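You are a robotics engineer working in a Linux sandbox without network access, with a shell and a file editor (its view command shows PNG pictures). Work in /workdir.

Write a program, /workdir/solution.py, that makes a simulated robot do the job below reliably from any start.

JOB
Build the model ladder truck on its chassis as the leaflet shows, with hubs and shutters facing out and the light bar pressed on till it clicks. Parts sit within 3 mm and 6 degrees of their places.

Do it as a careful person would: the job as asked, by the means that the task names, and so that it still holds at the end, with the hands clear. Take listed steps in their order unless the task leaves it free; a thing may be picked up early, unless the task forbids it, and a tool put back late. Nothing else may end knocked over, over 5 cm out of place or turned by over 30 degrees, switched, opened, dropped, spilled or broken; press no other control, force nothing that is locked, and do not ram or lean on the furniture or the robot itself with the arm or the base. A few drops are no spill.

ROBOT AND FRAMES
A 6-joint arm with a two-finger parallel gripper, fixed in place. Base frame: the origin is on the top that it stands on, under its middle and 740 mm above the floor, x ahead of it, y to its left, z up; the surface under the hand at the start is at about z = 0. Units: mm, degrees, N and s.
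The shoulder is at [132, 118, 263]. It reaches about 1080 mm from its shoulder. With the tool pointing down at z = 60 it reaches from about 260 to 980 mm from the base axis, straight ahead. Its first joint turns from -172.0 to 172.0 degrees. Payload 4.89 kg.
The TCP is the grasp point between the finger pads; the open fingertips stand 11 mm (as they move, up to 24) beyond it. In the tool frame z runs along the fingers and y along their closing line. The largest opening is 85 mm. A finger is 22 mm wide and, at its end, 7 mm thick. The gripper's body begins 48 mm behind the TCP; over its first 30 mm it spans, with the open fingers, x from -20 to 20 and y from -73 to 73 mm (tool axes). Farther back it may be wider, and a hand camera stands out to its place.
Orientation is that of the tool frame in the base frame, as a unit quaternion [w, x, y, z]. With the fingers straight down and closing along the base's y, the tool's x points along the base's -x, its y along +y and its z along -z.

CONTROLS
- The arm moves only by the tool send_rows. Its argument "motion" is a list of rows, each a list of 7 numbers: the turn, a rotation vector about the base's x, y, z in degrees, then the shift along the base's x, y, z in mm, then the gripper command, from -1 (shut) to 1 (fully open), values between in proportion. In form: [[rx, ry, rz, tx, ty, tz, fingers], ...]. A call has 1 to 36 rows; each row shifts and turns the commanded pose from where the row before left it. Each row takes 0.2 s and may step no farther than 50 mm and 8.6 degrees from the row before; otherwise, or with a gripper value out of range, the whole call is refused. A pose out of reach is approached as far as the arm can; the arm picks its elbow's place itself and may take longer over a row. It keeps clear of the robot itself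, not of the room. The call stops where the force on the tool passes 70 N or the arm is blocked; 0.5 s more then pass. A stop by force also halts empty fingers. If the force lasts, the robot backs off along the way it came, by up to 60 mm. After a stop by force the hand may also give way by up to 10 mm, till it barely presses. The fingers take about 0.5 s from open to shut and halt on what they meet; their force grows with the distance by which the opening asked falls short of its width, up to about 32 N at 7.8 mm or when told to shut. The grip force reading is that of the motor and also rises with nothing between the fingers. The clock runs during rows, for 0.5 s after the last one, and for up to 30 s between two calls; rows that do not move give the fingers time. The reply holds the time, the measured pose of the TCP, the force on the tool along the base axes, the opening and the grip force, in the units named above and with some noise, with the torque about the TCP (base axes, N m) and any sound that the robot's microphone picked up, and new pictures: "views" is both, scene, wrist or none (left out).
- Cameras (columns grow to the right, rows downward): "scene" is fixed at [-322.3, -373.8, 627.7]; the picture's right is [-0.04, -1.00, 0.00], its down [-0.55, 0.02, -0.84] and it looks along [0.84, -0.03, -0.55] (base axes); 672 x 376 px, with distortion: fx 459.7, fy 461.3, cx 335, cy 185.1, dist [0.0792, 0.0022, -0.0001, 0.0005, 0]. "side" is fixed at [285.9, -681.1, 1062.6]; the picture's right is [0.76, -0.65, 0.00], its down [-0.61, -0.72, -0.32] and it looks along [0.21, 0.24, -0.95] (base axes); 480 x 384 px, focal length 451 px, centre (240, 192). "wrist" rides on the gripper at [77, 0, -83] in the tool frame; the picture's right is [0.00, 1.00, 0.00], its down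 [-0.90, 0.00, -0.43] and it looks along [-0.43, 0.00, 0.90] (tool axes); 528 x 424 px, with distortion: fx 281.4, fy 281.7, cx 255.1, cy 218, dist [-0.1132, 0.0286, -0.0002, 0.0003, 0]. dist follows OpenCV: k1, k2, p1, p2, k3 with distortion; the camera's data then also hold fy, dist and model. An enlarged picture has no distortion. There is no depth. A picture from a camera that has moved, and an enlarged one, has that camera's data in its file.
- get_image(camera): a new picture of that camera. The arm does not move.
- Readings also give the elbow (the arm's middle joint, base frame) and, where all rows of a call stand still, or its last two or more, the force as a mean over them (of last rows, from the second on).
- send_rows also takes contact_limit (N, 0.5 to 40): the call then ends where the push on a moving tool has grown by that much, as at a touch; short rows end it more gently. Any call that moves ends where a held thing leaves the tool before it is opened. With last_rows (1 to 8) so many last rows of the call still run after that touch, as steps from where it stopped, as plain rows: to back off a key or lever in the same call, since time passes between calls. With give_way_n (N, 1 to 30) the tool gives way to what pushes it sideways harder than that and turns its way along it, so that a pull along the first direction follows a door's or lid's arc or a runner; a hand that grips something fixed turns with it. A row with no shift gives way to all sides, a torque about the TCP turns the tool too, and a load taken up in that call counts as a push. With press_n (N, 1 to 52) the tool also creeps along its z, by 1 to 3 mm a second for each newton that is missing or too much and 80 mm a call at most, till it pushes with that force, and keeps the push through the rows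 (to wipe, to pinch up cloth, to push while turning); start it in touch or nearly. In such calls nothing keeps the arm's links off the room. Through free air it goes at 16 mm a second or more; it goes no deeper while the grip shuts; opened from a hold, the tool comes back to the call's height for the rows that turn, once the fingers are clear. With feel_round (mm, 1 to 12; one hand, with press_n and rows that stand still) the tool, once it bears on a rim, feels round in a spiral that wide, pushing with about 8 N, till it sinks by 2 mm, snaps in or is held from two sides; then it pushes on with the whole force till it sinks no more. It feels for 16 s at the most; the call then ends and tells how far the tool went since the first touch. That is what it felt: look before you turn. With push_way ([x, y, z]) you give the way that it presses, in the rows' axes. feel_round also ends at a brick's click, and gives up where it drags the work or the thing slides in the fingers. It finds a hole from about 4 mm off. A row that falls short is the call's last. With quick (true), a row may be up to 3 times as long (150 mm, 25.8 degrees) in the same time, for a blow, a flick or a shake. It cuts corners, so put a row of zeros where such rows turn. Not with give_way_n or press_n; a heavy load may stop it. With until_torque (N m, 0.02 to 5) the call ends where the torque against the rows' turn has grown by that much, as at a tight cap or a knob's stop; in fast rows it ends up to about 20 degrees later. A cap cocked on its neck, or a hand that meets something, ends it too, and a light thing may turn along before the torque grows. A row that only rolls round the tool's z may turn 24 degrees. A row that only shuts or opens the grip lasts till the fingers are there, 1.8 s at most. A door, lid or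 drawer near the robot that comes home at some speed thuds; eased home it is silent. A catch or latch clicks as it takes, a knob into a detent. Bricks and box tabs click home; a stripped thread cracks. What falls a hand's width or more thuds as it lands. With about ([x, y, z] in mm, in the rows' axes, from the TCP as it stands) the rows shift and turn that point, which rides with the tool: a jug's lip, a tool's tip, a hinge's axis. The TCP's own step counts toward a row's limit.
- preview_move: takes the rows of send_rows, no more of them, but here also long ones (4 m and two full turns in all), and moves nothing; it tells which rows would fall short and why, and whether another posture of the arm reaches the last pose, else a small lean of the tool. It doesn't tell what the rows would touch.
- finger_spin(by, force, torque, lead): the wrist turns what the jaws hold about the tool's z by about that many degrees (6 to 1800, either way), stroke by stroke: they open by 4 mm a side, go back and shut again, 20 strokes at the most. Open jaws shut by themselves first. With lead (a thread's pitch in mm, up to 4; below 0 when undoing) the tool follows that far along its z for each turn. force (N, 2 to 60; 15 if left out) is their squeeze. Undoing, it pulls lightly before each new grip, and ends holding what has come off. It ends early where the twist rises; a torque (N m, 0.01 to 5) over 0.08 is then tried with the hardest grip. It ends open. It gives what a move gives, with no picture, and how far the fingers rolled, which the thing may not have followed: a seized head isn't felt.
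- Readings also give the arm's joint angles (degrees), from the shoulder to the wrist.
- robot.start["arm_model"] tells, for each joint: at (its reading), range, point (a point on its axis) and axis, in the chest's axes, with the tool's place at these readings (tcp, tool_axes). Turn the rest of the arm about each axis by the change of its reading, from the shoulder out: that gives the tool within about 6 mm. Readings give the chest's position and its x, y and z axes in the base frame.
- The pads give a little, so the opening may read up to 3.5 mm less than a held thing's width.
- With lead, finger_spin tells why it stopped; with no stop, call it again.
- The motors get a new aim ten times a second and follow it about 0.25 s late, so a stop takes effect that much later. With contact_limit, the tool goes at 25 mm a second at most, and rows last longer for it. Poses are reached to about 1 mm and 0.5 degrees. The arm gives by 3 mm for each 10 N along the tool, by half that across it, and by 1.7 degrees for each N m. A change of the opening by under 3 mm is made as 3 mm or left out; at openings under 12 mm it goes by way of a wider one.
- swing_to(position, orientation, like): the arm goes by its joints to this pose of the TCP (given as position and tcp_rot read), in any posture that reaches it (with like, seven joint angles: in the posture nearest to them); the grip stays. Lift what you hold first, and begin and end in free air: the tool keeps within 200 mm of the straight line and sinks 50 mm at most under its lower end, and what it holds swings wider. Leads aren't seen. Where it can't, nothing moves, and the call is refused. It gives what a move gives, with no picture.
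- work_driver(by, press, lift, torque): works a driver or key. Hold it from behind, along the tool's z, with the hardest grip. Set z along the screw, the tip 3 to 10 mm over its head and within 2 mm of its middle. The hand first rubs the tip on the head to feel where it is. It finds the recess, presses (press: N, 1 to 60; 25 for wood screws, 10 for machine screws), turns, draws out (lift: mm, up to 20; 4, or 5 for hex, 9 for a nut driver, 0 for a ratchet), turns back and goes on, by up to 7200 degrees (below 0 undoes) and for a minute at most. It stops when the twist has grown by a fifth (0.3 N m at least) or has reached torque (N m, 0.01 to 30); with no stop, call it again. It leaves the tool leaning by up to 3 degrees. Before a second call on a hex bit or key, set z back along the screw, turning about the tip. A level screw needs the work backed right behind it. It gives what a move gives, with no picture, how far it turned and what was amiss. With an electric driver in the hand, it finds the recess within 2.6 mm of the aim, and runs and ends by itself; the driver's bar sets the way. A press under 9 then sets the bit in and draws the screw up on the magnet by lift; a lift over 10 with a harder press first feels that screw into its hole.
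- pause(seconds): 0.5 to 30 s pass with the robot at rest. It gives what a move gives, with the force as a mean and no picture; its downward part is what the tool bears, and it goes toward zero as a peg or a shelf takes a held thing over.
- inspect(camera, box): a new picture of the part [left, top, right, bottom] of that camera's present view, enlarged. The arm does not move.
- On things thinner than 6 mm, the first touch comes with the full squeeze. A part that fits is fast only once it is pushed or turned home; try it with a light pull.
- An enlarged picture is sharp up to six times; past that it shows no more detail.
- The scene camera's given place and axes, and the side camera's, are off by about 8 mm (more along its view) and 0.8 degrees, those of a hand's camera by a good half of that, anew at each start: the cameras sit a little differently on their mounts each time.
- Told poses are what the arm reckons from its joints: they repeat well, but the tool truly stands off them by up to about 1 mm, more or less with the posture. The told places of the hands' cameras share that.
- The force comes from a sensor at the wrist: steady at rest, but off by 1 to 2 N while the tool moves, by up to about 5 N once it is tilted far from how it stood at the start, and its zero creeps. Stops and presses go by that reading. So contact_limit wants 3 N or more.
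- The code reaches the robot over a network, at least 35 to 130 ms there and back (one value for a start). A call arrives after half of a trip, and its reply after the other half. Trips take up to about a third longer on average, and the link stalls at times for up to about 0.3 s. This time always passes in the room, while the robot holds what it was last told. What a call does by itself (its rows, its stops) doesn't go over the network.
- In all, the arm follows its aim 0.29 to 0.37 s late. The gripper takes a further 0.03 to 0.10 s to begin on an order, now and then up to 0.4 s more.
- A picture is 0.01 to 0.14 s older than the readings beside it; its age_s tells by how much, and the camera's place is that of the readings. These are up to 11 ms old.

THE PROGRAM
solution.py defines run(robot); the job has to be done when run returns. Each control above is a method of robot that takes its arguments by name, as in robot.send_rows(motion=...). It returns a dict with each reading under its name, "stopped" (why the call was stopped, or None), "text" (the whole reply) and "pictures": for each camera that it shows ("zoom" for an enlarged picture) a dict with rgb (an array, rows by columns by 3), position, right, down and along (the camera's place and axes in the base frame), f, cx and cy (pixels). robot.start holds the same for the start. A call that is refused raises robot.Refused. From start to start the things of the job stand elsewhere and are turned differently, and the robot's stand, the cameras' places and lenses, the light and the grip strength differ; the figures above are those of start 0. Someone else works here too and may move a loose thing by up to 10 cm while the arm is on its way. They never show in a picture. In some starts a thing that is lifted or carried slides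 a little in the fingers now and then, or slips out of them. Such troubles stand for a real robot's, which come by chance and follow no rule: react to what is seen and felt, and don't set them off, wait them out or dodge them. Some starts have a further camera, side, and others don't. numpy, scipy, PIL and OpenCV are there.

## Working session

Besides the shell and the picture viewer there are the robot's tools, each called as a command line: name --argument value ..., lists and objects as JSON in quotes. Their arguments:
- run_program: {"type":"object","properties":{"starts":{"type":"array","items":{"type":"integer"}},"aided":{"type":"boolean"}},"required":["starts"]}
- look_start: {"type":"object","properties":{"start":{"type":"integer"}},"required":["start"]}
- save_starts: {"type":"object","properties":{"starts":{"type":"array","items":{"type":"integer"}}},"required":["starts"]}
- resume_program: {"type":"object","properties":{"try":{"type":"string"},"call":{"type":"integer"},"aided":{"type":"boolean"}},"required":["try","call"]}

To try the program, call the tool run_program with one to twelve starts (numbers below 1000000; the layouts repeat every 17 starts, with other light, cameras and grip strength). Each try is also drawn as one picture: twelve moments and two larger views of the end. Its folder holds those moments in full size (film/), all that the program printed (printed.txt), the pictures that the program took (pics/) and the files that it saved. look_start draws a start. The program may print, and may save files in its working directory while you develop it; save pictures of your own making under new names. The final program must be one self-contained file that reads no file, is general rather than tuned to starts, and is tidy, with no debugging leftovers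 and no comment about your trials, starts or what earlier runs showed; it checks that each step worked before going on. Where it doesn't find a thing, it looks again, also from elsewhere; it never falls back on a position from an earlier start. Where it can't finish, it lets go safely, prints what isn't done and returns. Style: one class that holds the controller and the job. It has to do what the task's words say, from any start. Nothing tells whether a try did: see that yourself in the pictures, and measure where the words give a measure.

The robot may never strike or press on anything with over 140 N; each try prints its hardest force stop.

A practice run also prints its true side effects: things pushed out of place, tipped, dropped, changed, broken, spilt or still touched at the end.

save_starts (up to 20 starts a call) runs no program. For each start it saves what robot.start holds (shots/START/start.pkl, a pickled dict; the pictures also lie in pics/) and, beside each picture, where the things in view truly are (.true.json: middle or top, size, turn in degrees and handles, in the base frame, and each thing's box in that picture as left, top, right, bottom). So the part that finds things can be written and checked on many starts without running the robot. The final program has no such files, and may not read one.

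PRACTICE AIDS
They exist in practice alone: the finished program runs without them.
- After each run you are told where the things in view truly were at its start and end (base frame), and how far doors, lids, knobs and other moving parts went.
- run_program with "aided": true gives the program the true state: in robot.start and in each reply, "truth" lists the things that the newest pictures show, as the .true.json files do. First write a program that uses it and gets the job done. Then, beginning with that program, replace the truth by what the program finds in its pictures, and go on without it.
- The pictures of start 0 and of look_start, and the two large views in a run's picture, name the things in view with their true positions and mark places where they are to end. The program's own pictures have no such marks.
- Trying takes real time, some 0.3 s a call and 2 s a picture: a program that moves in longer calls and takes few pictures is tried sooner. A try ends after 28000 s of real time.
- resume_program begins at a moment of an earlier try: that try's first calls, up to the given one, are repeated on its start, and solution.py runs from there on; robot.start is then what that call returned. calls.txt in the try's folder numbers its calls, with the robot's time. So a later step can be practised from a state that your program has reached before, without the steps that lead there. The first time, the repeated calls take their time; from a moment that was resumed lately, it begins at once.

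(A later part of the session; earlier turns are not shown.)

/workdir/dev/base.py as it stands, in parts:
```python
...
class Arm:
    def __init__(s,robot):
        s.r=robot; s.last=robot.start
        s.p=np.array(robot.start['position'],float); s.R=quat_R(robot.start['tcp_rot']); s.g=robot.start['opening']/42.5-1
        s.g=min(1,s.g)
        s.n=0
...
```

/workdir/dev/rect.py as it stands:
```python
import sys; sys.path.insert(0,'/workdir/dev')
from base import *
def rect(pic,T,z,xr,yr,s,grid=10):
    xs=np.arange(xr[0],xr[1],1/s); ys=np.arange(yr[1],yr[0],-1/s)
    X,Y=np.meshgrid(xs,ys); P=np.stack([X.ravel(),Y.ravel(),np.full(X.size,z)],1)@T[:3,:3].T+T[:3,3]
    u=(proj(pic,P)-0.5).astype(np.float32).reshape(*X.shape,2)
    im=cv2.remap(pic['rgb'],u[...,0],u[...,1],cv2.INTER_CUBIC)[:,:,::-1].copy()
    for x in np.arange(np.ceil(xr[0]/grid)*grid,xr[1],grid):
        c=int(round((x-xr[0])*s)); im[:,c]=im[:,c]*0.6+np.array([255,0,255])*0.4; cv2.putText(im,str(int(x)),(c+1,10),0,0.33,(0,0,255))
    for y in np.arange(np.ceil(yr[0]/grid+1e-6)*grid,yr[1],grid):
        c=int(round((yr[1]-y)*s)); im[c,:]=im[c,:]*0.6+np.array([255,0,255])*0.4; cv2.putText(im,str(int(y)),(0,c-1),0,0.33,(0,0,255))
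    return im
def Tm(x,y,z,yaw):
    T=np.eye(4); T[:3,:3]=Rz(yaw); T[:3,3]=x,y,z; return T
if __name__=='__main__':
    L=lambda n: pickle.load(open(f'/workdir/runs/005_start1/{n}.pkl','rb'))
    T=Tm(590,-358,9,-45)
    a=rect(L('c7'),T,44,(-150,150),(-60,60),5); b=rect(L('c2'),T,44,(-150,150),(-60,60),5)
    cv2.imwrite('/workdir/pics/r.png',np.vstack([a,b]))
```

View /workdir/pics/r.png

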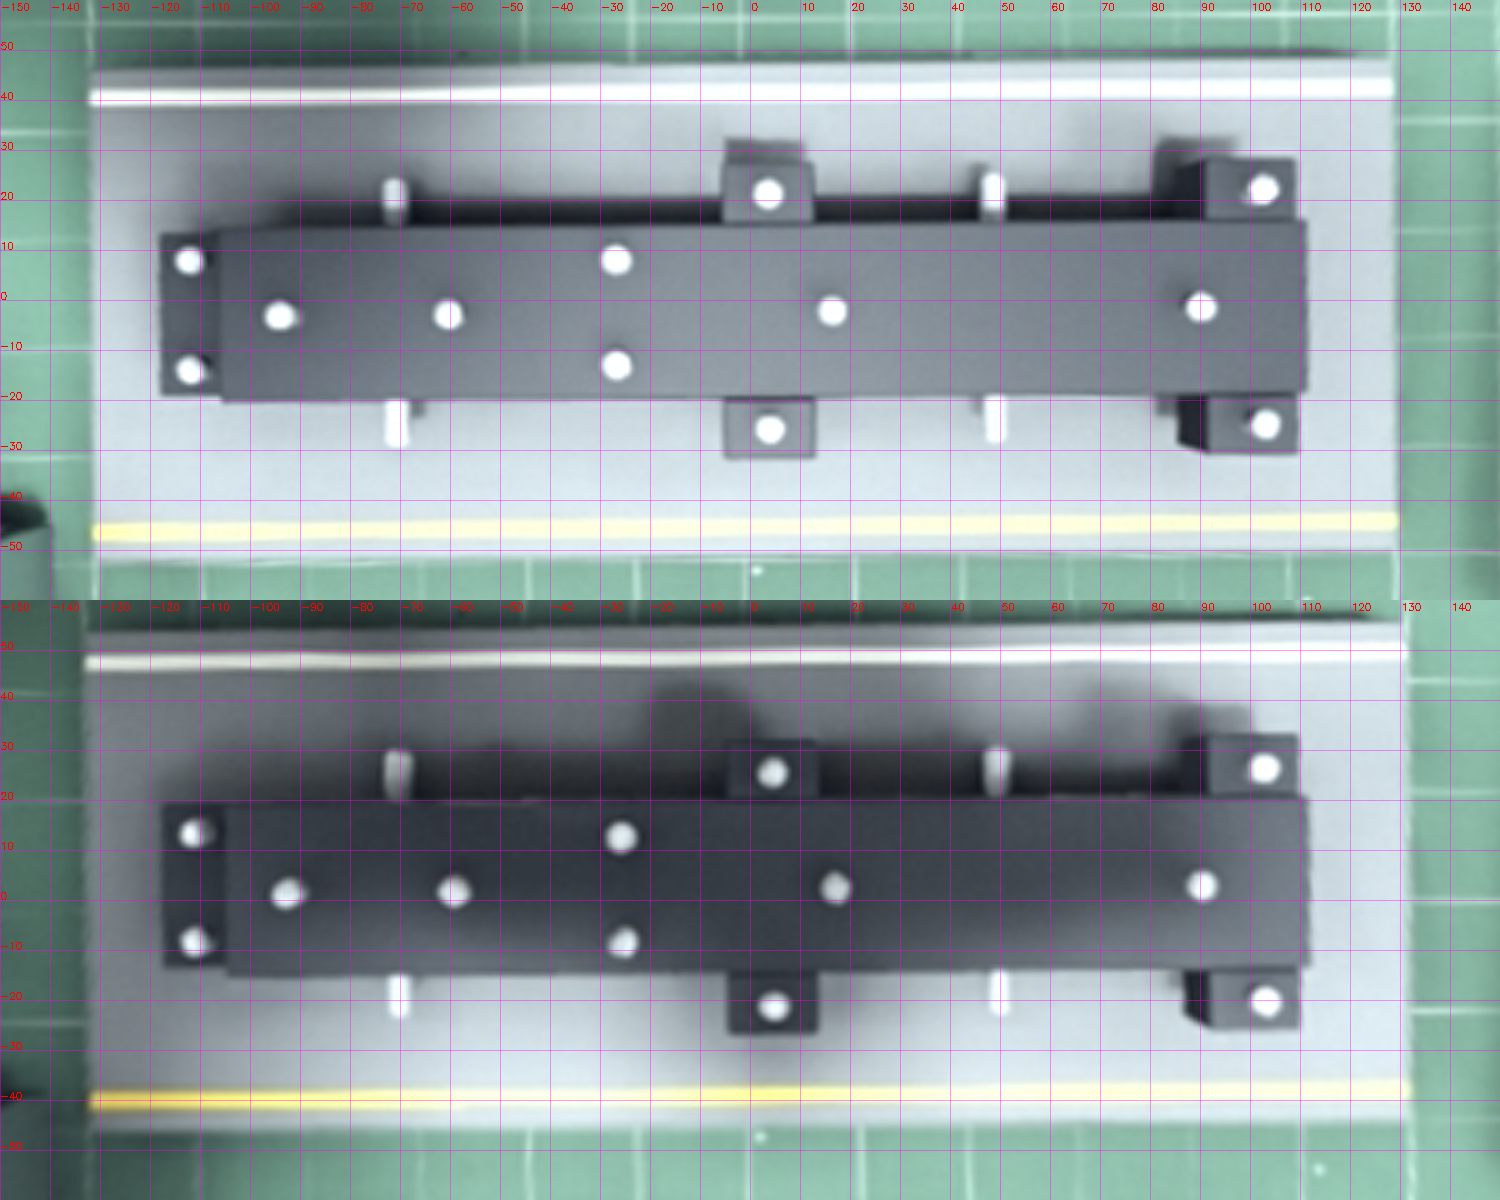

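```bash
cd /workdir && cat > dev/geom.py <<'EOF'
import itertools
from types import SimpleNamespace as Record

import cv2
import numpy as np
from scipy.spatial.transform import Rotation


# ---------------------------------------------------------------- poses

def turn(axis, degrees):
    """Rotation matrix about 'x', 'y', 'z' or about a vector."""
    if isinstance(axis, str):
        axis = np.eye(3)["xyz".index(axis)]
    return cv2.Rodrigues(unit(axis) * np.radians(degrees))[0]


def unit(v):
    v = np.asarray(v, float)
    return v / np.maximum(np.linalg.norm(v, axis=-1, keepdims=True), 1e-12)


def pose(position=(0, 0, 0), rotation=None):
    T = np.eye(4)
    T[:3, 3] = position
    if rotation is not None:
        T[:3, :3] = rotation
    return T


def inverse(T):
    return pose(-T[:3, :3].T @ T[:3, 3], T[:3, :3].T)


def apply(T, points):
    return np.asarray(points, float) @ T[:3, :3].T + T[:3, 3]


def shifted(T, offset):
    return pose(T[:3, 3] + offset, T[:3, :3])


def rotation_vector(R):
    return Rotation.from_matrix(R).as_rotvec()


def nudged(T, step):
    """T turned about its own origin by step[:3] (radians) and shifted by step[3:]."""
    return pose(T[:3, 3] + step[3:], cv2.Rodrigues(np.array(step[:3], float))[0] @ T[:3, :3])


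def difference(A, B):
    """The step that nudges B onto A."""
    return np.r_[rotation_vector(A[:3, :3] @ B[:3, :3].T), A[:3, 3] - B[:3, 3]]


def apart(A, B):
    """Distance (mm) and angle (degrees) between two poses."""
    step = difference(A, B)
    return np.linalg.norm(step[3:]), np.degrees(np.linalg.norm(step[:3]))


def heading(v):
    return np.degrees(np.arctan2(v[1], v[0]))


def wrapped(degrees):
    return (degrees + 180.0) % 360.0 - 180.0


# ---------------------------------------------------------------- shapes

def solid(rings, colour, bevel=0.0, place=None):
    """A convex solid through stacked counter-clockwise polygons, with rounded edges."""
    rings = np.asarray(rings, float)
    if place is not None:
        rings = apply(place, rings)
    levels, n = rings.shape[:2]
    normals = [-unit(np.cross(rings[0, 1] - rings[0, 0], rings[0, 2] - rings[0, 1]))]
    normals.append(-normals[0])
    offsets = [normals[0] @ rings[0, 0], normals[1] @ rings[-1, 0]]
    edges = []
    for k, i in itertools.product(range(levels), range(n)):
        j = (i + 1) % n
        face = 2 + k * n + i
        edges.append((rings[k, i], rings[k, j], face - n if k else 0, face if k < levels - 1 else 1))
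        if k < levels - 1:
            normals.append(unit(np.cross(rings[k, j] - rings[k, i], rings[k + 1, i] - rings[k, i])))
            offsets.append(normals[-1] @ rings[k, i])
            edges.append((rings[k, j], rings[k + 1, j], face, 2 + k * n + j))
    return Record(normals=np.array(normals), offsets=np.array(offsets), edges=edges,
                  corners=rings.reshape(-1, 3), colour=colour, bevel=bevel)


def prism(outline, z, colour, bevel=0.0, place=None):
    return solid([[(x, y, h) for x, y in outline] for h in sorted(z)], colour, bevel, place)


def box(x, y, z, colour, bevel=0.0):
    """A box; a single number stands for the span from -n to n."""
    (x0, x1), (y0, y1), z = [sorted(s) if np.ndim(s) else (-s, s) for s in (x, y, z)]
    return prism([(x0, y0), (x1, y0), (x1, y1), (x0, y1)], z, colour, bevel)


def lathe(profile, colour, place=None, sides=20):
    """A turned solid from (radius, height) pairs."""
    a = (np.arange(sides) + 0.5) * 2 * np.pi / sides
    return solid([np.c_[r * np.cos(a), r * np.sin(a), np.full(sides, h)] for r, h in profile],
                 colour, 0.0, place)


def peg(x, y, z, colour, radius=2.5, height=6.0, chamfer=1.2, rotation=None):
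    return lathe([(radius, 0), (radius, height - chamfer), (radius - chamfer, height)],
                 colour, pose((x, y, z), rotation), 16)


def shape(*solids):
    """Join solids into one model that can be projected and hit by rays."""
    first = np.cumsum([0] + [len(s.offsets) for s in solids])
    edges = [(a, b, fa + k, fb + k, s.bevel) for s, k in zip(solids, first) for a, b, fa, fb in s.edges]
    start, end, left, right, bevel = (np.array(column) for column in zip(*edges))
    normals = np.vstack([s.normals for s in solids])
    corners = np.vstack([s.corners for s in solids])
    low, high = corners.min(0), corners.max(0)
    return Record(solids=solids, first=first, normals=normals, corners=corners,
                  offsets=np.concatenate([s.offsets for s in solids]),
                  colour=np.repeat([s.colour for s in solids], np.diff(first)),
                  start=start, end=end, left=left, right=right, bevel=bevel,
                  sharp=np.sum(normals[left] * normals[right], 1) < 0.88,
                  low=low, high=high, middle=(low + high) / 2, radius=np.linalg.norm(high - low) / 2,
                  centres=np.array([(s.corners.min(0) + s.corners.max(0)) / 2 for s in solids]),
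                  radii=np.array([np.linalg.norm(np.ptp(s.corners, axis=0)) / 2 for s in solids]))


def cast(model, T, origin, rays):
    """Distance to the first hit (inf for none) and its face, for unit rays from one origin."""
    origin = (origin - T[:3, 3]) @ T[:3, :3]
    rays = rays @ T[:3, :3]
    distance, face = np.full(len(rays), np.inf), np.full(len(rays), -1)
    towards = model.centres - origin
    near = np.sum(towards ** 2, 1) - (rays @ towards.T) ** 2 < model.radii ** 2
    for k in np.flatnonzero(near.any(0)):
        body, index = model.solids[k], np.flatnonzero(near[:, k])
        slope = rays[index] @ body.normals.T
        slope[np.abs(slope) < 1e-9] = 1e-9
        t = (body.offsets - body.normals @ origin) / slope
        entries = np.where(slope < 0, t, -np.inf)
        which = entries.argmax(1)
        entry = entries[np.arange(len(index)), which]
        hit = (entry < np.where(slope > 0, t, np.inf).min(1)) & (entry > 0) & (entry < distance[index])
        distance[index[hit]] = entry[hit]
        face[index[hit]] = which[hit] + model.first[k]
    return distance, face


def cast_all(bodies, origin, rays):
    """Distance to the first of several (model, pose) bodies along each ray."""
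    distance = np.full(len(rays), np.inf)
    for model, T in bodies:
        towards = apply(T, model.middle) - origin
        near = towards @ towards - (rays @ towards) ** 2 < model.radius ** 2
        if near.any():
            distance[near] = np.minimum(distance[near], cast(model, T, origin, rays[near])[0])
    return distance


# ---------------------------------------------------------------- pictures

def make_view(picture):
    """An undistorted picture with its camera; integer coordinates are pixel centres."""
    rgb, f = picture["rgb"], picture["f"]
    centre = np.array([picture["cx"], picture["cy"]]) - 0.5
    if "dist" in picture:
        lens = np.array([[f, 0, centre[0]], [0, picture.get("fy", f), centre[1]], [0, 0, 1]])
        ideal = np.array([[f, 0, centre[0]], [0, f, centre[1]], [0, 0, 1]])
        maps = cv2.initUndistortRectifyMap(lens, np.array(picture["dist"], float), None, ideal,
                                           rgb.shape[1::-1], cv2.CV_32FC1)
        rgb = cv2.remap(rgb, *maps, cv2.INTER_CUBIC, borderMode=cv2.BORDER_REPLICATE)
    u, _, v = np.linalg.svd(np.array([picture["right"], picture["down"], picture["along"]], float).T)
    camera = pose(picture["position"], u @ v)
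    tone = cv2.GaussianBlur(np.sqrt(rgb.astype(np.float32) + 8) * 16, (0, 0), 0.8)
    return Record(rgb=rgb, tone=tone, f=f, centre=centre, size=np.array(rgb.shape[1::-1]),
                  told=camera, camera=camera, blockers=[])


def project(view, points):
    """Pixels and depths of points."""
    q = (np.asarray(points, float) - view.camera[:3, 3]) @ view.camera[:3, :3]
    return view.centre + view.f * q[..., :2] / np.maximum(q[..., 2:], 1e-6), q[..., 2]


def sight(view, pixels):
    """Unit rays through pixels."""
    q = (np.asarray(pixels, float) - view.centre) / view.f
    return unit(np.concatenate([q, np.ones_like(q[..., :1])], -1)) @ view.camera[:3, :3].T


def inside(view, pixels, margin=0):
    return np.all((pixels >= margin) & (pixels <= view.size - 1 - margin), -1)


def sample(image, pixels):
    flat = np.asarray(pixels, np.float32).reshape(-1, 2)
    padded = np.resize(flat, (-(-len(flat) // 1024), 1024, 2))
    values = cv2.remap(image, padded, None, cv2.INTER_LINEAR, borderMode=cv2.BORDER_REPLICATE)
    return values.reshape(-1, *image.shape[2:])[:len(flat)].reshape(*np.shape(pixels)[:-1], *image.shape[2:])


# ---------------------------------------------------------------- fitting models to edges

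def edge_points(model, origin, edge, share):
    """Where rounded edges show from the origin, in the model's frame."""
    along = model.end[edge] - model.start[edge]
    points = model.start[edge] + share[:, None] * along
    a, b = model.normals[model.left[edge]], model.normals[model.right[edge]]
    ray = unit(points - origin)
    crease = (np.sum(a * ray, 1) < 0) & (np.sum(b * ray, 1) < 0)
    outward = unit(np.cross(along, ray))
    outward *= np.sign(np.sum(outward * (a + b), 1))[:, None]
    outward[crease] = unit(a + b)[crease]
    axis = (a + b) / (1 + np.sum(a * b, 1))[:, None]
    return points + model.bevel[edge, None] * (outward - axis), unit(along), crease


def visible_edges(view, model, T, spacing, others=()):
    """Points spread over the edges that the view shows of the model at T."""
    eye = view.camera[:3, 3]
    origin = (eye - T[:3, 3]) @ T[:3, :3]
    facing = model.normals @ origin > model.offsets
    a, b = facing[model.left], facing[model.right]
    edges = np.flatnonzero((a != b) | (a & model.sharp))
    ends = project(view, apply(T, np.stack([model.start[edges], model.end[edges]])))[0]
    run = np.r_[0, np.cumsum(np.minimum(np.linalg.norm(ends[1] - ends[0], axis=1), 4000))]
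    stations = np.arange(spacing / 2, run[-1], spacing)
    slot = np.searchsorted(run, stations) - 1
    edge, share = edges[slot], (stations - run[slot]) / np.diff(run)[slot]
    local, along, crease = edge_points(model, origin, edge, share)
    points = apply(T, local)
    pixels, depth = project(view, points)
    keep = np.flatnonzero(inside(view, pixels, 4) & (depth > 20))
    points, pixels, depth = points[keep], pixels[keep], depth[keep]
    tangent = unit(project(view, points + along[keep] @ T[:3, :3].T * 0.1)[0] - pixels)
    normal = np.c_[-tangent[:, 1], tangent[:, 0]]
    reach = np.linalg.norm(points - eye, axis=1)
    bevel = model.bevel[edge[keep]]
    aside = normal * ((0.12 + 0.45 * bevel) * view.f / depth)[:, None]
    distance, face = cast(model, T, eye, sight(view, np.vstack([pixels - aside, pixels + aside])))
    distance, face = distance.reshape(2, -1), face.reshape(2, -1)
    own = (face == model.left[edge[keep]]) | (face == model.right[edge[keep]])
    covered = (distance < reach - 1.5 - 2 * bevel) & ~own
    level = np.sum(model.normals[face[0]] * model.normals[face[1]], 1) > 0.88
    step = np.abs(np.minimum(distance[0], 1e6) - np.minimum(distance[1], 1e6)) > 2.0
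    colour = np.where(face >= 0, model.colour[face], -1)
    shows = ~covered.any(0) & (face >= 0).any(0) & (~level | step | (colour[0] != colour[1]))
    shows &= own.any(0) | (np.abs(distance - reach) < 1.0).any(0)
    for offset in (-3, 3):
        rays = sight(view, pixels + offset * normal)
        shows &= cast_all(list(view.blockers) + list(others), eye, rays) > reach - 1.0
    keep = keep[shows]
    return Record(local=local[keep], normal=normal[shows], colour=colour[:, shows].T, face=face[:, shows].T,
                  edge=edge[keep], share=share[keep], crease=crease[keep])


def edge_profiles(view, pixels, normal, reach):
    """Colour and contrast across edges, at steps of one pixel out to either side."""
    steps = np.arange(-reach - 2, reach + 3)
    tangent = np.c_[normal[:, 1], -normal[:, 0]]
    line = pixels[:, None] + steps[:, None] * normal[:, None]
    tone = sum(sample(view.tone, line + k * tangent[:, None]) for k in (-1.5, 0, 1.5)) / 3
    across = np.linalg.norm(tone[:, 2:] - tone[:, :-2], axis=2) / 2
    return tone, across


def find_edges(view, pixels, normal, reach, count=4):
    """The clearest edges along each normal: their offsets (pixels) and weights."""
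    _, contrast = edge_profiles(view, pixels, normal, reach)
    before, middle, after = contrast[:, :-2], contrast[:, 1:-1], contrast[:, 2:]
    peaks = np.where((middle >= before) & (middle > after) & (middle > 1.5), middle, 0)
    best = np.argsort(-peaks, 1)[:, :count]
    before, middle, after, height = (np.take_along_axis(c, best, 1) for c in (before, middle, after, peaks))
    offset = best - reach + 0.5 * (after - before) / np.maximum(2 * middle - before - after, 1e-6) * (height > 0)
    return offset, height ** 2 / (height ** 2 + 6.0 ** 2) * (height / np.maximum(height[:, :1], 1e-6)) ** 0.5


def match_edges(view, model, T, reach, spacing, others=()):
    """Pair the model's visible edges with candidates in the picture."""
    match = visible_edges(view, model, T, spacing, others)
    match.view = view
    if len(match.local):
        pixels = project(view, apply(T, match.local))[0]
        offset, match.weight = find_edges(view, pixels, match.normal, reach)
        match.found = np.sum(pixels * match.normal, 1)[:, None] + offset
    return match


def edge_errors(match, points, tolerance):
    """Error (pixels), weight and the error's gradient for each matched point."""
    view = match.view
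    pixels, depth = project(view, points)
    error = match.found - np.sum(pixels * match.normal, 1)[:, None]
    weight = match.weight * np.exp(-0.5 * (error / tolerance) ** 2)
    total = weight.sum(1)
    error = np.sum(weight * error, 1) / np.maximum(total, 1e-12)
    lateral = np.sum((pixels - view.centre) * match.normal, 1)
    gradient = np.c_[view.f * match.normal, -lateral] / depth[:, None] @ view.camera[:3, :3].T
    return error, total / (total + 0.15), gradient
EOF
cat > dev/pmodels.py <<'EOF'
from geom import *
BLACK,SILVER,WHITE,RED,BLUE,YELLOW,TAN,GREY,BROWN,GREEN=range(10)
def chassis(p):
    s=[box(p.bx,p.by,(0,p.bz),GREY,0.5),box(p.bx,(-p.ly-p.lw,-p.ly+p.lw),(p.bz,p.bz+.05),YELLOW),box(p.bx,(p.ly-p.lw,p.ly+p.lw),(p.bz,p.bz+.05),WHITE),
       box((p.f0,p.f1),p.fy,(p.fz0,p.fz),BLACK,0.5),box((p.n0,p.f0+2),p.ny,(p.nz0,p.nz),BLACK,0.5)]
    for x,y,z in [(p.c0,0,p.fz),(p.c1,0,p.fz),(p.t0,0,p.fz),(p.t1,0,p.fz)]+[(x,k*y,z) for k in(1,-1) for x,y,z in [(p.hx,p.hy,p.fz),(p.l0,p.lly,p.fz),(p.l1,p.lly,p.fz),(p.ux,p.uy,p.nz)]]:
        s.append(peg(x,y,z,SILVER,p.pr,p.ph,p.pc))
    for k in (1,-1):
        for x in (p.l0,p.l1): s.append(box((x-p.ow,x+p.ow),(k*p.fy,k*p.oy),(p.oz0,p.fz),BLACK,0.5))
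        for x in (p.a0,p.a1): s.append(peg(x,k*p.fy,p.az,SILVER,p.ar,p.al,p.pc,turn('x',-90*k)))
    return shape(*s)
P={}
P['chassis']=(chassis,dict(bx=145,by=55,bz=15,ly=48,lw=1.5,f0=-104,f1=108,fy=17,fz0=25,fz=44,n0=-122,ny=17,nz0=25,nz=31,c0=-90,c1=-58,t0=16,t1=88,hx=-26,hy=10,l0=4,l1=100,lly=22.5,ux=-114,uy=11,pr=2.5,ph=6,pc=1.2,ow=9,oy=29,oz0=25,a0=-74,a1=52,az=29,ar=2.5,al=10))
EOF
cat > dev/meas.py <<'EOF'
import sys,pickle,glob; sys.path.insert(0,'/workdir/dev')
from geom import *
def load(f):
    d=pickle.load(open(f,'rb')); v=make_view(d); v.raw=d; v.name=f.split('/')[-1][:-4]; return v
def draw(view,model,T,others=(),spacing=3,scale=1,im=None,col=(255,0,255)):
    if im is None: im=cv2.resize(view.rgb[:,:,::-1],None,fx=scale,fy=scale,interpolation=cv2.INTER_CUBIC)
    m=visible_edges(view,model,T,spacing,others)
    for u in project(view,apply(T,m.local))[0]:
        x,y=np.round((u+.5)*scale-.5).astype(int); im[y,x]=col
    return im
def tile(ims,cols):
    h=max(i.shape[0] for i in ims); w=max(i.shape[1] for i in ims); rows=-(-len(ims)//cols)
    W=np.zeros((h*rows,w*cols,3),np.uint8)
    for k,i in enumerate(ims): W[(k//cols)*h:(k//cols)*h+i.shape[0],(k%cols)*w:(k%cols)*w+i.shape[1]]=i
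    return W
def joint(views,groups,fn,par,T,X,free,sched,sigT,sigX,sigV,sigP=3.0,V=None,verbose=True):
    """params, body pose T, hand-eye X (camera frame), per-group camera nudges V"""
    names=list(free); ng=max(groups)+1
    V=np.zeros((ng,6)) if V is None else V
    par0=dict(par); T0=T.copy(); X0=X.copy()
    def setc():
        for v,g in zip(views,groups): v.camera=nudged(v.told@X,V[g])
    n=len(names)+12+6*ng
    for tol_mm in sched:
        setc(); model=fn(Record(**par))
        dm=[fn(Record(**{**par,k:par[k]+0.01})) for k in names]
        ms=[]
        for v in views:
            s=v.f/np.linalg.norm(v.camera[:3,3]-T[:3,3]); tol=max(0.7,tol_mm*s)
            m=match_edges(v,model,T,int(2.5*tol+2),5); m.tol=tol; m.s=s
            if len(m.local):
                o=(v.camera[:3,3]-T[:3,3])@T[:3,:3]
                m.dP=np.stack([(edge_points(d,o,m.edge,m.share)[0]-m.local)/0.01 for d in dm],1) if dm else np.zeros((len(m.local),0,3))
                m.dP=np.clip(m.dP,-3,3)
            ms.append(m)
        dp=np.zeros(len(names))
        for it in range(4):
            setc(); H=np.zeros((n,n)); b=np.zeros(n); stats=[]
            for m,g in zip(ms,groups):
                if not len(m.local): continue
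                Pw=apply(T,m.local+np.einsum('npk,p->nk',m.dP,dp)); e,w,G=edge_errors(m,Pw,m.tol)
                C=m.view.camera; J=np.zeros((len(e),n)); k=len(names)
                J[:,:k]=np.einsum('npk,nk->np',m.dP,G@T[:3,:3])
                J[:,k:k+6]=np.c_[np.cross(Pw-T[:3,3],G),G]
                Jc=-np.c_[np.cross(Pw-C[:3,3],G),G]
                J[:,k+12+6*g:k+18+6*g]=Jc
                Rt=m.view.told[:3,:3]
                J[:,k+6:k+12]=np.c_[Jc[:,:3]@Rt,Jc[:,3:]@Rt]
                w=w/(m.tol**2*4)
                H+=J.T@(J*w[:,None]); b+=J.T@(w*e); stats.append((np.sum(w*(e/m.s)**2),w.sum(),len(w)/(m.tol**2*4)))
            sig=np.r_[np.full(len(names),sigP),sigT,sigX,np.tile(sigV,ng)]
            cur=np.r_[[par[k]+d-par0[k] for k,d in zip(names,dp)],difference(T,T0),difference(X,X0),V.ravel()]
            st=np.linalg.solve(H+np.diag(sig**-2.),b-cur/sig**2); k=len(names)
            dp+=st[:k]; T=nudged(T,st[k:k+6]); X=nudged(X,st[k+6:k+12]); V=V+st[k+12:].reshape(-1,6)
        for k,d in zip(names,dp): par[k]+=d
        s=np.sum(stats,0)
        if verbose: print('tol',tol_mm,'rms mm %.3f'%np.sqrt(s[0]/s[1]),'inl %.2f'%(s[1]/s[2]))
    setc()
    sd=np.sqrt(np.diag(np.linalg.inv(H+np.diag(sig**-2.))))
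    return par,T,X,V,sd
EOF
cat > dev/m_ch.py <<'EOF'
from meas import *
from pmodels import *
np.set_printoptions(precision=2,suppress=True,linewidth=150)
views=[];groups=[]
for k in range(12):
    for j in range(3):
        views.append(load(f'/workdir/runs/005_start1/c{k}_{j}.pkl')); groups.append(k)
fn,par=P['chassis']; T=pose((590,-358,9),turn('z',-45)); X=np.eye(4)
r=np.radians
sT=np.r_[1e-5,1e-5,r(1),2,2,2]; sX=np.r_[[r(1)]*3,5,5,5]
par,T,X,V,sd=joint(views,groups,fn,par,T,X,[],[3,3,2,2,1.5],sT,sX,np.r_[[1e-5]*3,.01,.01,.01])
print(difference(X,np.eye(4))*[57.3,57.3,57.3,1,1,1],T[:3,3])
free=[k for k in par if k not in('bx',)]
par,T,X,V,sd=joint(views,groups,fn,par,T,X,free,[1.5,1.5,1,1,.7,.5,.4,.3,.2,.2],sT,sX,np.r_[[r(.1)]*3,.5,.5,.5])
print(difference(X,np.eye(4))*[57.3,57.3,57.3,1,1,1],T[:3,3],heading(T[:3,0]))
print({k:round(float(v),2) for k,v in par.items()}); print(V*[57.3,57.3,57.3,1,1,1])
pickle.dump((par,T,X,V),open('/workdir/dev/cal1.pkl','wb'))
m=fn(Record(**par))
cv2.imwrite('/workdir/pics/r.png',tile([draw(views[i],m,T) for i in (21,22,23,27,28,29)],3))
EOF
cd dev && time python3 m_ch.py
```

```text
tol 3 rms mm 1.648 inl 0.77
tol 3 rms mm 1.652 inl 0.82
tol 2 rms mm 0.955 inl 0.77
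tol 2 rms mm 0.838 inl 0.78
tol 1.5 rms mm 0.624 inl 0.76
[-0.21  0.09  0.17 -1.05  0.45  5.24] [ 589.97 -357.79    8.93]
tol 1.5 rms mm 0.320 inl 0.77
tol 1.5 rms mm 0.313 inl 0.77
tol 1 rms mm 0.182 inl 0.74
tol 1 rms mm 0.240 inl 0.75
tol 0.7 rms mm 0.158 inl 0.76
tol 0.5 rms mm 0.130 inl 0.73
tol 0.4 rms mm 0.173 inl 0.69
tol 0.3 rms mm 0.152 inl 0.70
tol 0.2 rms mm 0.122 inl 0.70
tol 0.2 rms mm 0.118 inl 0.69
[-0.1  -0.14  0.59 -0.42  0.51  6.75] [ 589.8  -357.09    7.58] -45.10698631885393
{'bx': 145.0, 'by': 54.82, 'bz': 14.96, 'ly': 48.27, 'lw': 1.66, 'f0': -102.17, 'f1': 109.97, 'fy': 17.0, 'fz0': 24.41, 'fz': 45.07, 'n0': -121.48, 'ny': 17.03, 'nz0': 24.34, 'nz': 31.08, 'c0': -90.0, 'c1': -58.0, 't0': 16.0, 't1': 88.0, 'hx': -26.0, 'hy': 10.0, 'l0': 4.75, 'l1': 99.03, 'lly': 22.5, 'ux': -114.0, 'uy': 11.0, 'pr': 2.5, 'ph': 6.0, 'pc': 1.2, 'ow': 8.94, 'oy': 28.99, 'oz0': 29.35, 'a0': -74.0, 'a1': 52.0, 'az': 29.0, 'ar': 2.5, 'al': 10.0}
[[ 0.14  0.    0.01  0.28 -0.45  0.2 ]
 [ 0.09 -0.15  0.01 -0.34 -0.25  0.19]
 [ 0.    0.07 -0.02  0.7   0.14  0.2 ]
 [ 0.02  0.04  0.03  0.44  0.06  0.14]
 [ 0.14 -0.03 -0.    0.03 -0.56  0.24]
 [ 0.18 -0.38  0.02 -0.83 -0.76 -1.46]
 [-0.02 -0.19 -0.02 -0.43  0.36 -0.25]
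 [ 0.    0.    0.03  0.18  0.27  0.16]
 [-0.1  -0.09 -0.05 -0.    0.43  0.01]
 [-0.22  0.01 -0.02  0.11  0.39  0.29]
 [ 0.08 -0.18 -0.01 -0.51 -0.21  0.16]
 [-0.02 -0.01  0.01  0.39  0.54  0.2 ]]
real	0m15.313s
user	0m18.786s
sys	0m0.320s
```

View /workdir/pics/r.png

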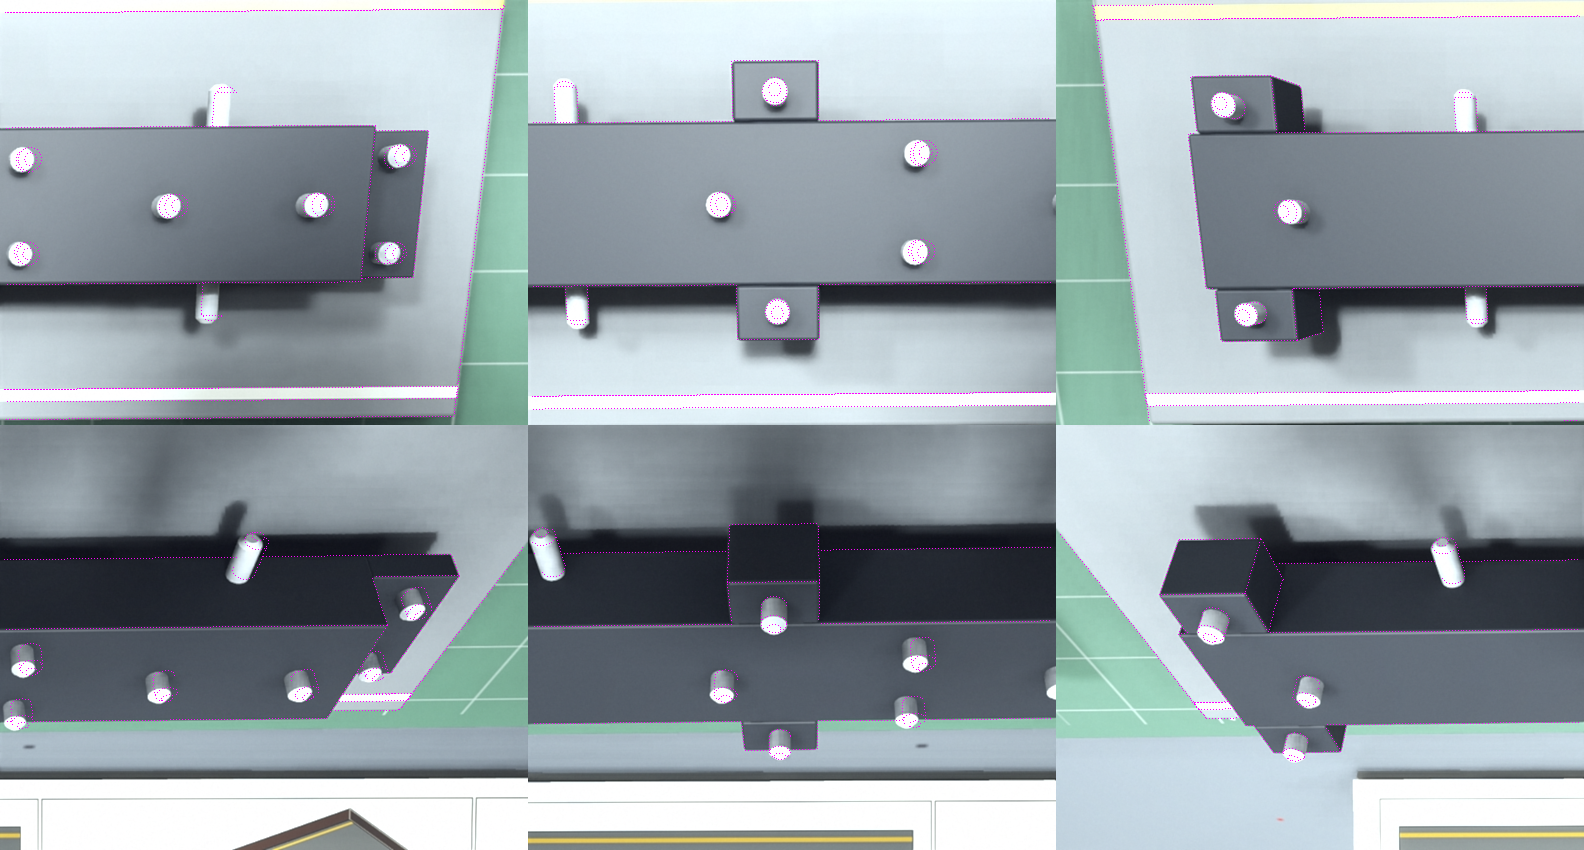

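```bash
cd /workdir/dev && cat > t.py <<'EOF'
from meas import *
from pmodels import *
par,T,X,V=pickle.load(open('cal1.pkl','rb'))
v=load('/workdir/runs/005_start1/c7_1.pkl'); v.camera=nudged(v.told@X,V[7])
fn=P['chassis'][0]; model=fn(Record(**par))
m=match_edges(v,model,T,8,5)
print(len(m.local),(m.colour==SILVER).any(1).sum())
i=np.flatnonzero((m.colour==SILVER).any(1))[:5]
print(m.weight[i],m.found[i])
o=(v.camera[:3,3]-T[:3,3])@T[:3,:3]
d=fn(Record(**{**par,'pr':2.51}))
print((edge_points(d,o,m.edge,m.share)[0]-m.local)[i])
print(par['c0'],par['pr'])
EOF
python3 t.py
```

```text
751 195
[[0.97808653 0.5697075  0.         0.        ]
 [0.9871474  0.         0.         0.        ]
 [0.9869377  0.         0.         0.        ]
 [0.9862656  0.         0.         0.        ]
 [0.93978524 0.         0.         0.        ]] [[-122.97040821 -125.47935622 -130.32222266 -129.32222266]
 [-123.10917102 -130.32222266 -128.32222266 -129.32222266]
 [-123.09607396 -130.32222266 -128.32222266 -129.32222266]
 [-123.07043273 -130.32222266 -128.32222266 -129.32222266]
 [ 284.21180932  277.83667631  279.83667631  278.83667631]]
[[0. 0. 0.]
 [0. 0. 0.]
 [0. 0. 0.]
 [0. 0. 0.]
 [0. 0. 0.]]
-90.0 2.5
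```

```bash
cd /workdir/dev && cat >> t.py <<'EOF'
D=(edge_points(d,o,m.edge,m.share)[0]-m.local)
print(np.abs(D).max(), (np.abs(D).max(1)>0).sum())
i=np.flatnonzero((m.colour==SILVER).any(1))[60:65]
print(m.local[i],D[i],m.weight[i])
print(P['chassis'][1])
EOF
python3 t.py | tail -20
```

```text
 [0. 0. 0.]
 [0. 0. 0.]
 [0. 0. 0.]
 [0. 0. 0.]]
-90.0 2.5
0.00980785280403218 143
[[-27.27502086  10.01728489  51.06771071]
 [-26.8964932    9.0933414   51.06771071]
 [-25.95935502   8.72497914  51.06771071]
 [-25.05876884   9.13807936  51.06771071]
 [-24.72497914  10.06432013  51.06771071]] [[-0.00980785  0.00013296  0.        ]
 [-0.0068961  -0.0069743   0.        ]
 [ 0.00031265 -0.00980785  0.        ]
 [ 0.00724024 -0.00663016  0.        ]
 [ 0.00980785  0.00049477  0.        ]] [[0.9752417  0.         0.         0.        ]
 [0.9616278  0.         0.         0.        ]
 [0.94007325 0.         0.         0.        ]
 [0.         0.         0.         0.        ]
 [0.         0.         0.         0.        ]]
{'bx': 145, 'by': 55, 'bz': 15, 'ly': 48, 'lw': 1.5, 'f0': -104, 'f1': 108, 'fy': 17, 'fz0': 25, 'fz': 44, 'n0': -122, 'ny': 17, 'nz0': 25, 'nz': 31, 'c0': -90, 'c1': -58, 't0': 16, 't1': 88, 'hx': -26, 'hy': 10, 'l0': 4, 'l1': 100, 'lly': 22.5, 'ux': -114, 'uy': 11, 'pr': 2.5, 'ph': 6, 'pc': 1.2, 'ow': 9, 'oy': 29, 'oz0': 25, 'a0': -74, 'a1': 52, 'az': 29, 'ar': 2.5, 'al': 10}
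```

```bash
cd /workdir/dev && cat > t.py <<'EOF'
from meas import *
from pmodels import *
par,T,X,V=pickle.load(open('cal1.pkl','rb'))
v=load('/workdir/runs/005_start1/c7_1.pkl'); v.camera=nudged(v.told@X,V[7])
fn=P['chassis'][0]; r=np.radians
sT=np.r_[1e-5,1e-5,r(1),2,2,2]; sX=np.r_[[r(1)]*3,5,5,5]
p2,T,X,V,sd=joint([v],[0],fn,dict(par),T,X,['hx','hy','pr'],[1,1],sT,sX,np.r_[[r(.1)]*3,.5,.5,.5],V=V[7:8])
print(p2['hx'],p2['hy'],p2['pr'],sd[:3])
p2,T,X,V,sd=joint([v],[0],fn,dict(par),T,X,['hx','hy','pr','fz'],[1,1],sT,sX,np.r_[[r(.1)]*3,.5,.5,.5],V=V)
print(p2['hx'],p2['hy'],p2['pr'],sd[:4])
model=fn(Record(**par)); d=fn(Record(**{**par,'hx':par['hx']+.01})); print(np.abs(d.start-model.start).max())
EOF
python3 t.py | tail -20
```

```text
tol 1 rms mm 0.366 inl 0.82
tol 1 rms mm 0.403 inl 0.83
-24.82628010268027 10.072107395008802 3.016224318711426 [0.36773384 0.29894808 0.13681308]
tol 1 rms mm 0.351 inl 0.83
tol 1 rms mm 0.389 inl 0.83
-24.829788505349907 10.117250250945327 3.0067381305946217 [0.37391187 0.29892792 0.13769963 1.58836998]
0.010000000000005116
```

```bash
cd /workdir/dev && cat >> t.py <<'EOF'
free=[k for k in par if k not in('bx',)]
p2,T,X,V,sd=joint([v],[0],fn,dict(par),T,X,free,[1,1],sT,sX,np.r_[[r(.1)]*3,.5,.5,.5],V=V)
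print({k:round(float(v),2) for k,v in p2.items()},np.round(sd,2))
EOF
python3 t.py | tail -12; sed -n 1,40p m_ch.py | grep -n free
```

```text
tol 1 rms mm 0.403 inl 0.83
-24.82628010268027 10.072107395008802 3.016224318711426 [0.36773384 0.29894808 0.13681308]
tol 1 rms mm 0.351 inl 0.83
tol 1 rms mm 0.389 inl 0.83
-24.829788505349907 10.117250250945327 3.0067381305946217 [0.37391187 0.29892792 0.13769963 1.58836998]
0.010000000000005116
tol 1 rms mm 0.145 inl 0.84
tol 1 rms mm 0.115 inl 0.85
{'bx': 145.0, 'by': 54.82, 'bz': 14.98, 'ly': 48.41, 'lw': 1.73, 'f0': -102.17, 'f1': 109.97, 'fy': 16.85, 'fz0': 24.41, 'fz': 44.91, 'n0': -121.48, 'ny': 17.03, 'nz0': 24.34, 'nz': 31.08, 'c0': -90.0, 'c1': -58.0, 't0': 16.25, 't1': 88.0, 'hx': -25.12, 'hy': 10.07, 'l0': 4.16, 'l1': 99.03, 'lly': 22.48, 'ux': -114.0, 'uy': 11.0, 'pr': 2.66, 'ph': 4.41, 'pc': -0.05, 'ow': 8.83, 'oy': 28.89, 'oz0': 29.35, 'a0': -74.0, 'a1': 51.65, 'az': 28.96, 'ar': 2.44, 'al': 10.64} [3.   2.95 1.12 0.14 3.   3.   0.43 3.   2.91 3.   3.   3.   3.   3.
 3.   1.52 3.   1.69 0.38 1.48 3.   0.64 3.   3.   0.19 2.52 0.25 0.33
 0.75 3.   3.   1.77 2.93 0.32 0.67 0.   0.   0.01 1.89 1.89 1.96 0.01
 0.01 0.01 3.01 3.   4.22 0.   0.   0.   0.5  0.5  0.5 ]
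13:free=[k for k in par if k not in('bx',)]
14:par,T,X,V,sd=joint(views,groups,fn,par,T,X,free,[1.5,1.5,1,1,.7,.5,.4,.3,.2,.2],sT,sX,np.r_[[r(.1)]*3,.5,.5,.5])
```

```bash
cd /workdir/dev && cat > t.py <<'EOF'
from meas import *
from pmodels import *
par,T,X,V=pickle.load(open('cal1.pkl','rb'))
fn=P['chassis'][0]; r=np.radians
sT=np.r_[1e-5,1e-5,r(1),2,2,2]; sX=np.r_[[r(1)]*3,5,5,5]
views=[];groups=[]
for k in range(12):
    for j in range(3):
        views.append(load(f'/workdir/runs/005_start1/c{k}_{j}.pkl')); groups.append(k)
p2,T,X,V,sd=joint(views,groups,fn,dict(par),T,X,['hx','hy','pr'],[1],sT,sX,np.r_[[r(.1)]*3,.5,.5,.5],V=V)
print(p2['hx'],p2['hy'],p2['pr'],sd[:3])
free=[k for k in par if k not in('bx',)]
p2,T,X,V,sd=joint(views,groups,fn,dict(par),T,X,free,[1],sT,sX,np.r_[[r(.1)]*3,.5,.5,.5],V=V)
print(p2['hx'],p2['hy'],p2['pr'],np.round(sd[:36],2))
EOF
python3 t.py; OPENBLAS_NUM_THREADS=1 python3 t.py
```

```text
tol 1 rms mm 0.379 inl 0.74
-24.66269292388686 10.06644767108749 2.637012908341148 [0.08036491 0.07397536 0.02650758]
tol 1 rms mm 0.222 inl 0.76
-24.186437228008007 10.023759255363105 2.4864068727574624 [0.04 0.99 0.03 0.02 0.14 0.15 0.03 0.99 0.98 0.18 0.09 1.07 1.   0.17
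 0.14 0.14 0.18 0.11 0.07 0.1  0.13 0.07 0.17 0.1  0.03 0.12 0.06 0.05
 0.06 1.   0.15 0.13 1.   0.07 0.1  0.  ]
tol 1 rms mm 0.379 inl 0.74
-24.66269292388686 10.066447671087486 2.637012908341148 [0.08036491 0.07397536 0.02650758]
tol 1 rms mm 0.222 inl 0.76
-24.186437228008 10.023759255363105 2.486406872757458 [0.04 0.99 0.03 0.02 0.14 0.15 0.03 0.99 0.98 0.18 0.09 1.07 1.   0.17
 0.14 0.14 0.18 0.11 0.07 0.1  0.13 0.07 0.17 0.1  0.03 0.12 0.06 0.05
 0.06 1.   0.15 0.13 1.   0.07 0.1  0.  ]
```

```bash
cd /workdir/dev && sed -i "s/if k not in('bx',)/if k not in('bx','pc','bz')/" m_ch.py && sed -i "s/f0=-104,f1=108,fy=17,fz0=25,fz=44,n0=-122,ny=17,nz0=25,nz=31,c0=-90,c1=-58,t0=16,t1=88,hx=-26/f0=-102,f1=110,fy=17,fz0=25,fz=45,n0=-121.5,ny=17,nz0=25,nz=31,c0=-89,c1=-57,t0=16,t1=88,hx=-24.5/; s/l0=4,l1=100/l0=4.7,l1=99/; s/oz0=25/oz0=29/" pmodels.py && python3 m_ch.py
```

```text
tol 3 rms mm 1.654 inl 0.76
tol 3 rms mm 1.622 inl 0.82
tol 2 rms mm 0.867 inl 0.77
tol 2 rms mm 0.749 inl 0.78
tol 1.5 rms mm 0.511 inl 0.76
[-0.07  0.05  0.24 -0.96  0.79  6.29] [ 589.63 -357.41    8.16]
tol 1.5 rms mm 0.396 inl 0.77
tol 1.5 rms mm 0.411 inl 0.77
tol 1 rms mm 0.328 inl 0.76
tol 1 rms mm 0.326 inl 0.76
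tol 0.7 rms mm 0.254 inl 0.74
tol 0.5 rms mm 0.171 inl 0.73
tol 0.4 rms mm 0.147 inl 0.72
tol 0.3 rms mm 0.135 inl 0.71
tol 0.2 rms mm 0.123 inl 0.68
tol 0.2 rms mm 0.123 inl 0.68
[-0.12 -0.15  0.56 -0.36  0.45  6.73] [ 589.81 -357.13    7.53] -45.08635881686463
{'bx': 145.0, 'by': 54.83, 'bz': 15.0, 'ly': 48.27, 'lw': 1.66, 'f0': -102.18, 'f1': 109.96, 'fy': 17.0, 'fz0': 24.43, 'fz': 45.12, 'n0': -121.47, 'ny': 17.04, 'nz0': 24.37, 'nz': 31.17, 'c0': -88.42, 'c1': -56.38, 't0': 16.79, 't1': 87.0, 'hx': -24.31, 'hy': 10.02, 'l0': 4.74, 'l1': 99.02, 'lly': 22.36, 'ux': -112.43, 'uy': 11.02, 'pr': 2.59, 'ph': 6.12, 'pc': 1.2, 'ow': 8.94, 'oy': 29.0, 'oz0': 29.39, 'a0': -72.34, 'a1': 51.85, 'az': 30.2, 'ar': 2.5, 'al': 10.65}
[[ 0.14  0.    0.    0.28 -0.47  0.21]
 [ 0.04 -0.12  0.01 -0.2  -0.08  0.12]
 [ 0.01  0.06 -0.02  0.64  0.09  0.19]
 [ 0.02 -0.    0.03  0.24  0.03  0.11]
 [ 0.1  -0.03  0.    0.08 -0.43  0.23]
 [ 0.16 -0.38  0.03 -0.84 -0.71 -1.38]
 [-0.01 -0.16 -0.02 -0.32  0.29 -0.21]
 [ 0.02  0.    0.02  0.18  0.14  0.17]
 [-0.1  -0.1  -0.05 -0.04  0.43 -0.03]
 [-0.21  0.01 -0.02  0.08  0.34  0.25]
 [ 0.05 -0.15 -0.01 -0.41 -0.09  0.2 ]
 [-0.   -0.03  0.01  0.31  0.44  0.18]]
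```

View /workdir/pics/r.png

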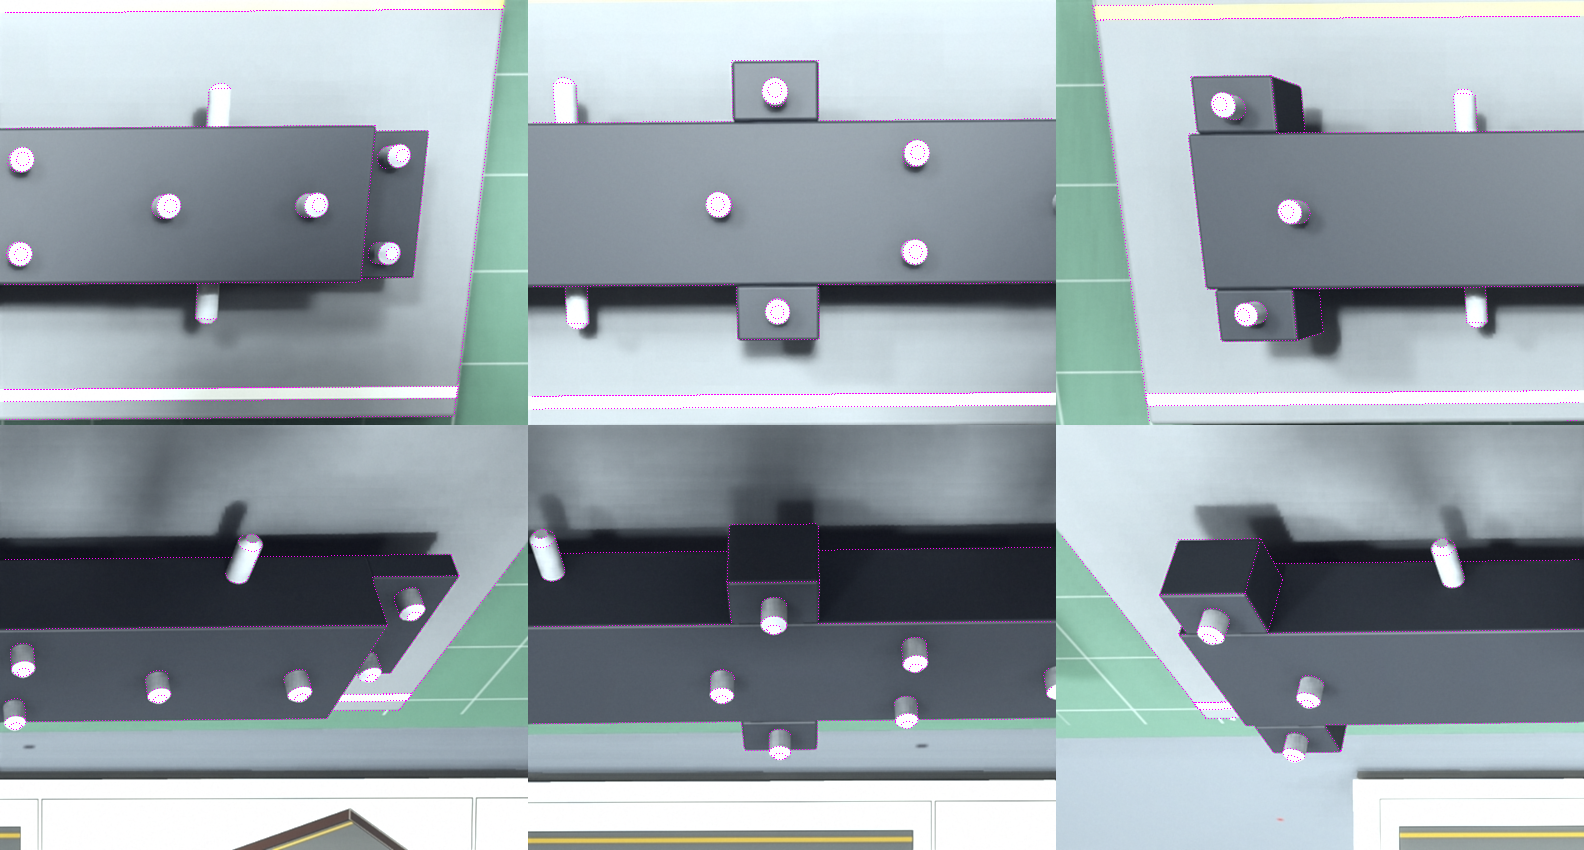

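```bash
cd /workdir/dev && sed -i "s/bz=15/bz=14/; s/fz=45/fz=44/; s/nz=31/nz=30/; s/az=29/az=29/; s/oz0=29/oz0=28/; s/fz0=25/fz0=23.5/; s/nz0=25/nz0=23.5/" pmodels.py && python3 m_ch.py | tail -15 | head -2; cat > t.py <<'EOF'
from meas import *
import rect
par,T,X,V=pickle.load(open('cal1.pkl','rb'))
def R(n,x,y,yaw,z,xr,yr,s):
    v=load(f'/workdir/runs/006_start1/{n}.pkl'); C=v.told@X; d=dict(v.raw); d['position']=C[:3,3]; d['right'],d['down'],d['along']=C[:3,:3].T
    return rect.rect(d,rect.Tm(x,y,9,yaw),z,xr,yr,s,5 if s>7 else 10)
ims=[R('floor_1',409,-93,-95,8,(-35,35),(-33,33),7),R('roof_0',336,-231,115,12,(-35,35),(-33,33),7),R('bumper_0',447,-215,-23,12,(-35,35),(-33,33),7),R('pivot_0',559,-623,-4,17,(-25,25),(-23,23),9.8),
R('bar_0',208,-236,0,12,(-35,35),(-33,33),7),R('bell_1',633,-701,0,0,(-20,20),(-18,18),12),R('ladA_1',462,-457,-45,10,(-100,0),(-30,30),4.9),R('ladB_1',462,-457,-45,10,(0,100),(-30,30),4.9),
R('upA_1',424,-495,-45,14,(-100,0),(-30,30),4.9),R('upB_1',424,-495,-45,14,(0,100),(-30,30),4.9),R('w1_0',450,-364,-45,6,(-22,22),(-18,18),11),R('deck_1',667,-627,-45,9,(-65,65),(-35,35),3.8)]
cv2.imwrite('/workdir/pics/r.png',tile(ims,4))
EOF
python3 t.py
```

```text
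tol 0.2 rms mm 0.123 inl 0.68
[-0.12 -0.15  0.56 -0.36  0.44  6.72] [ 589.81 -357.13    8.54] -45.088701121433736
```

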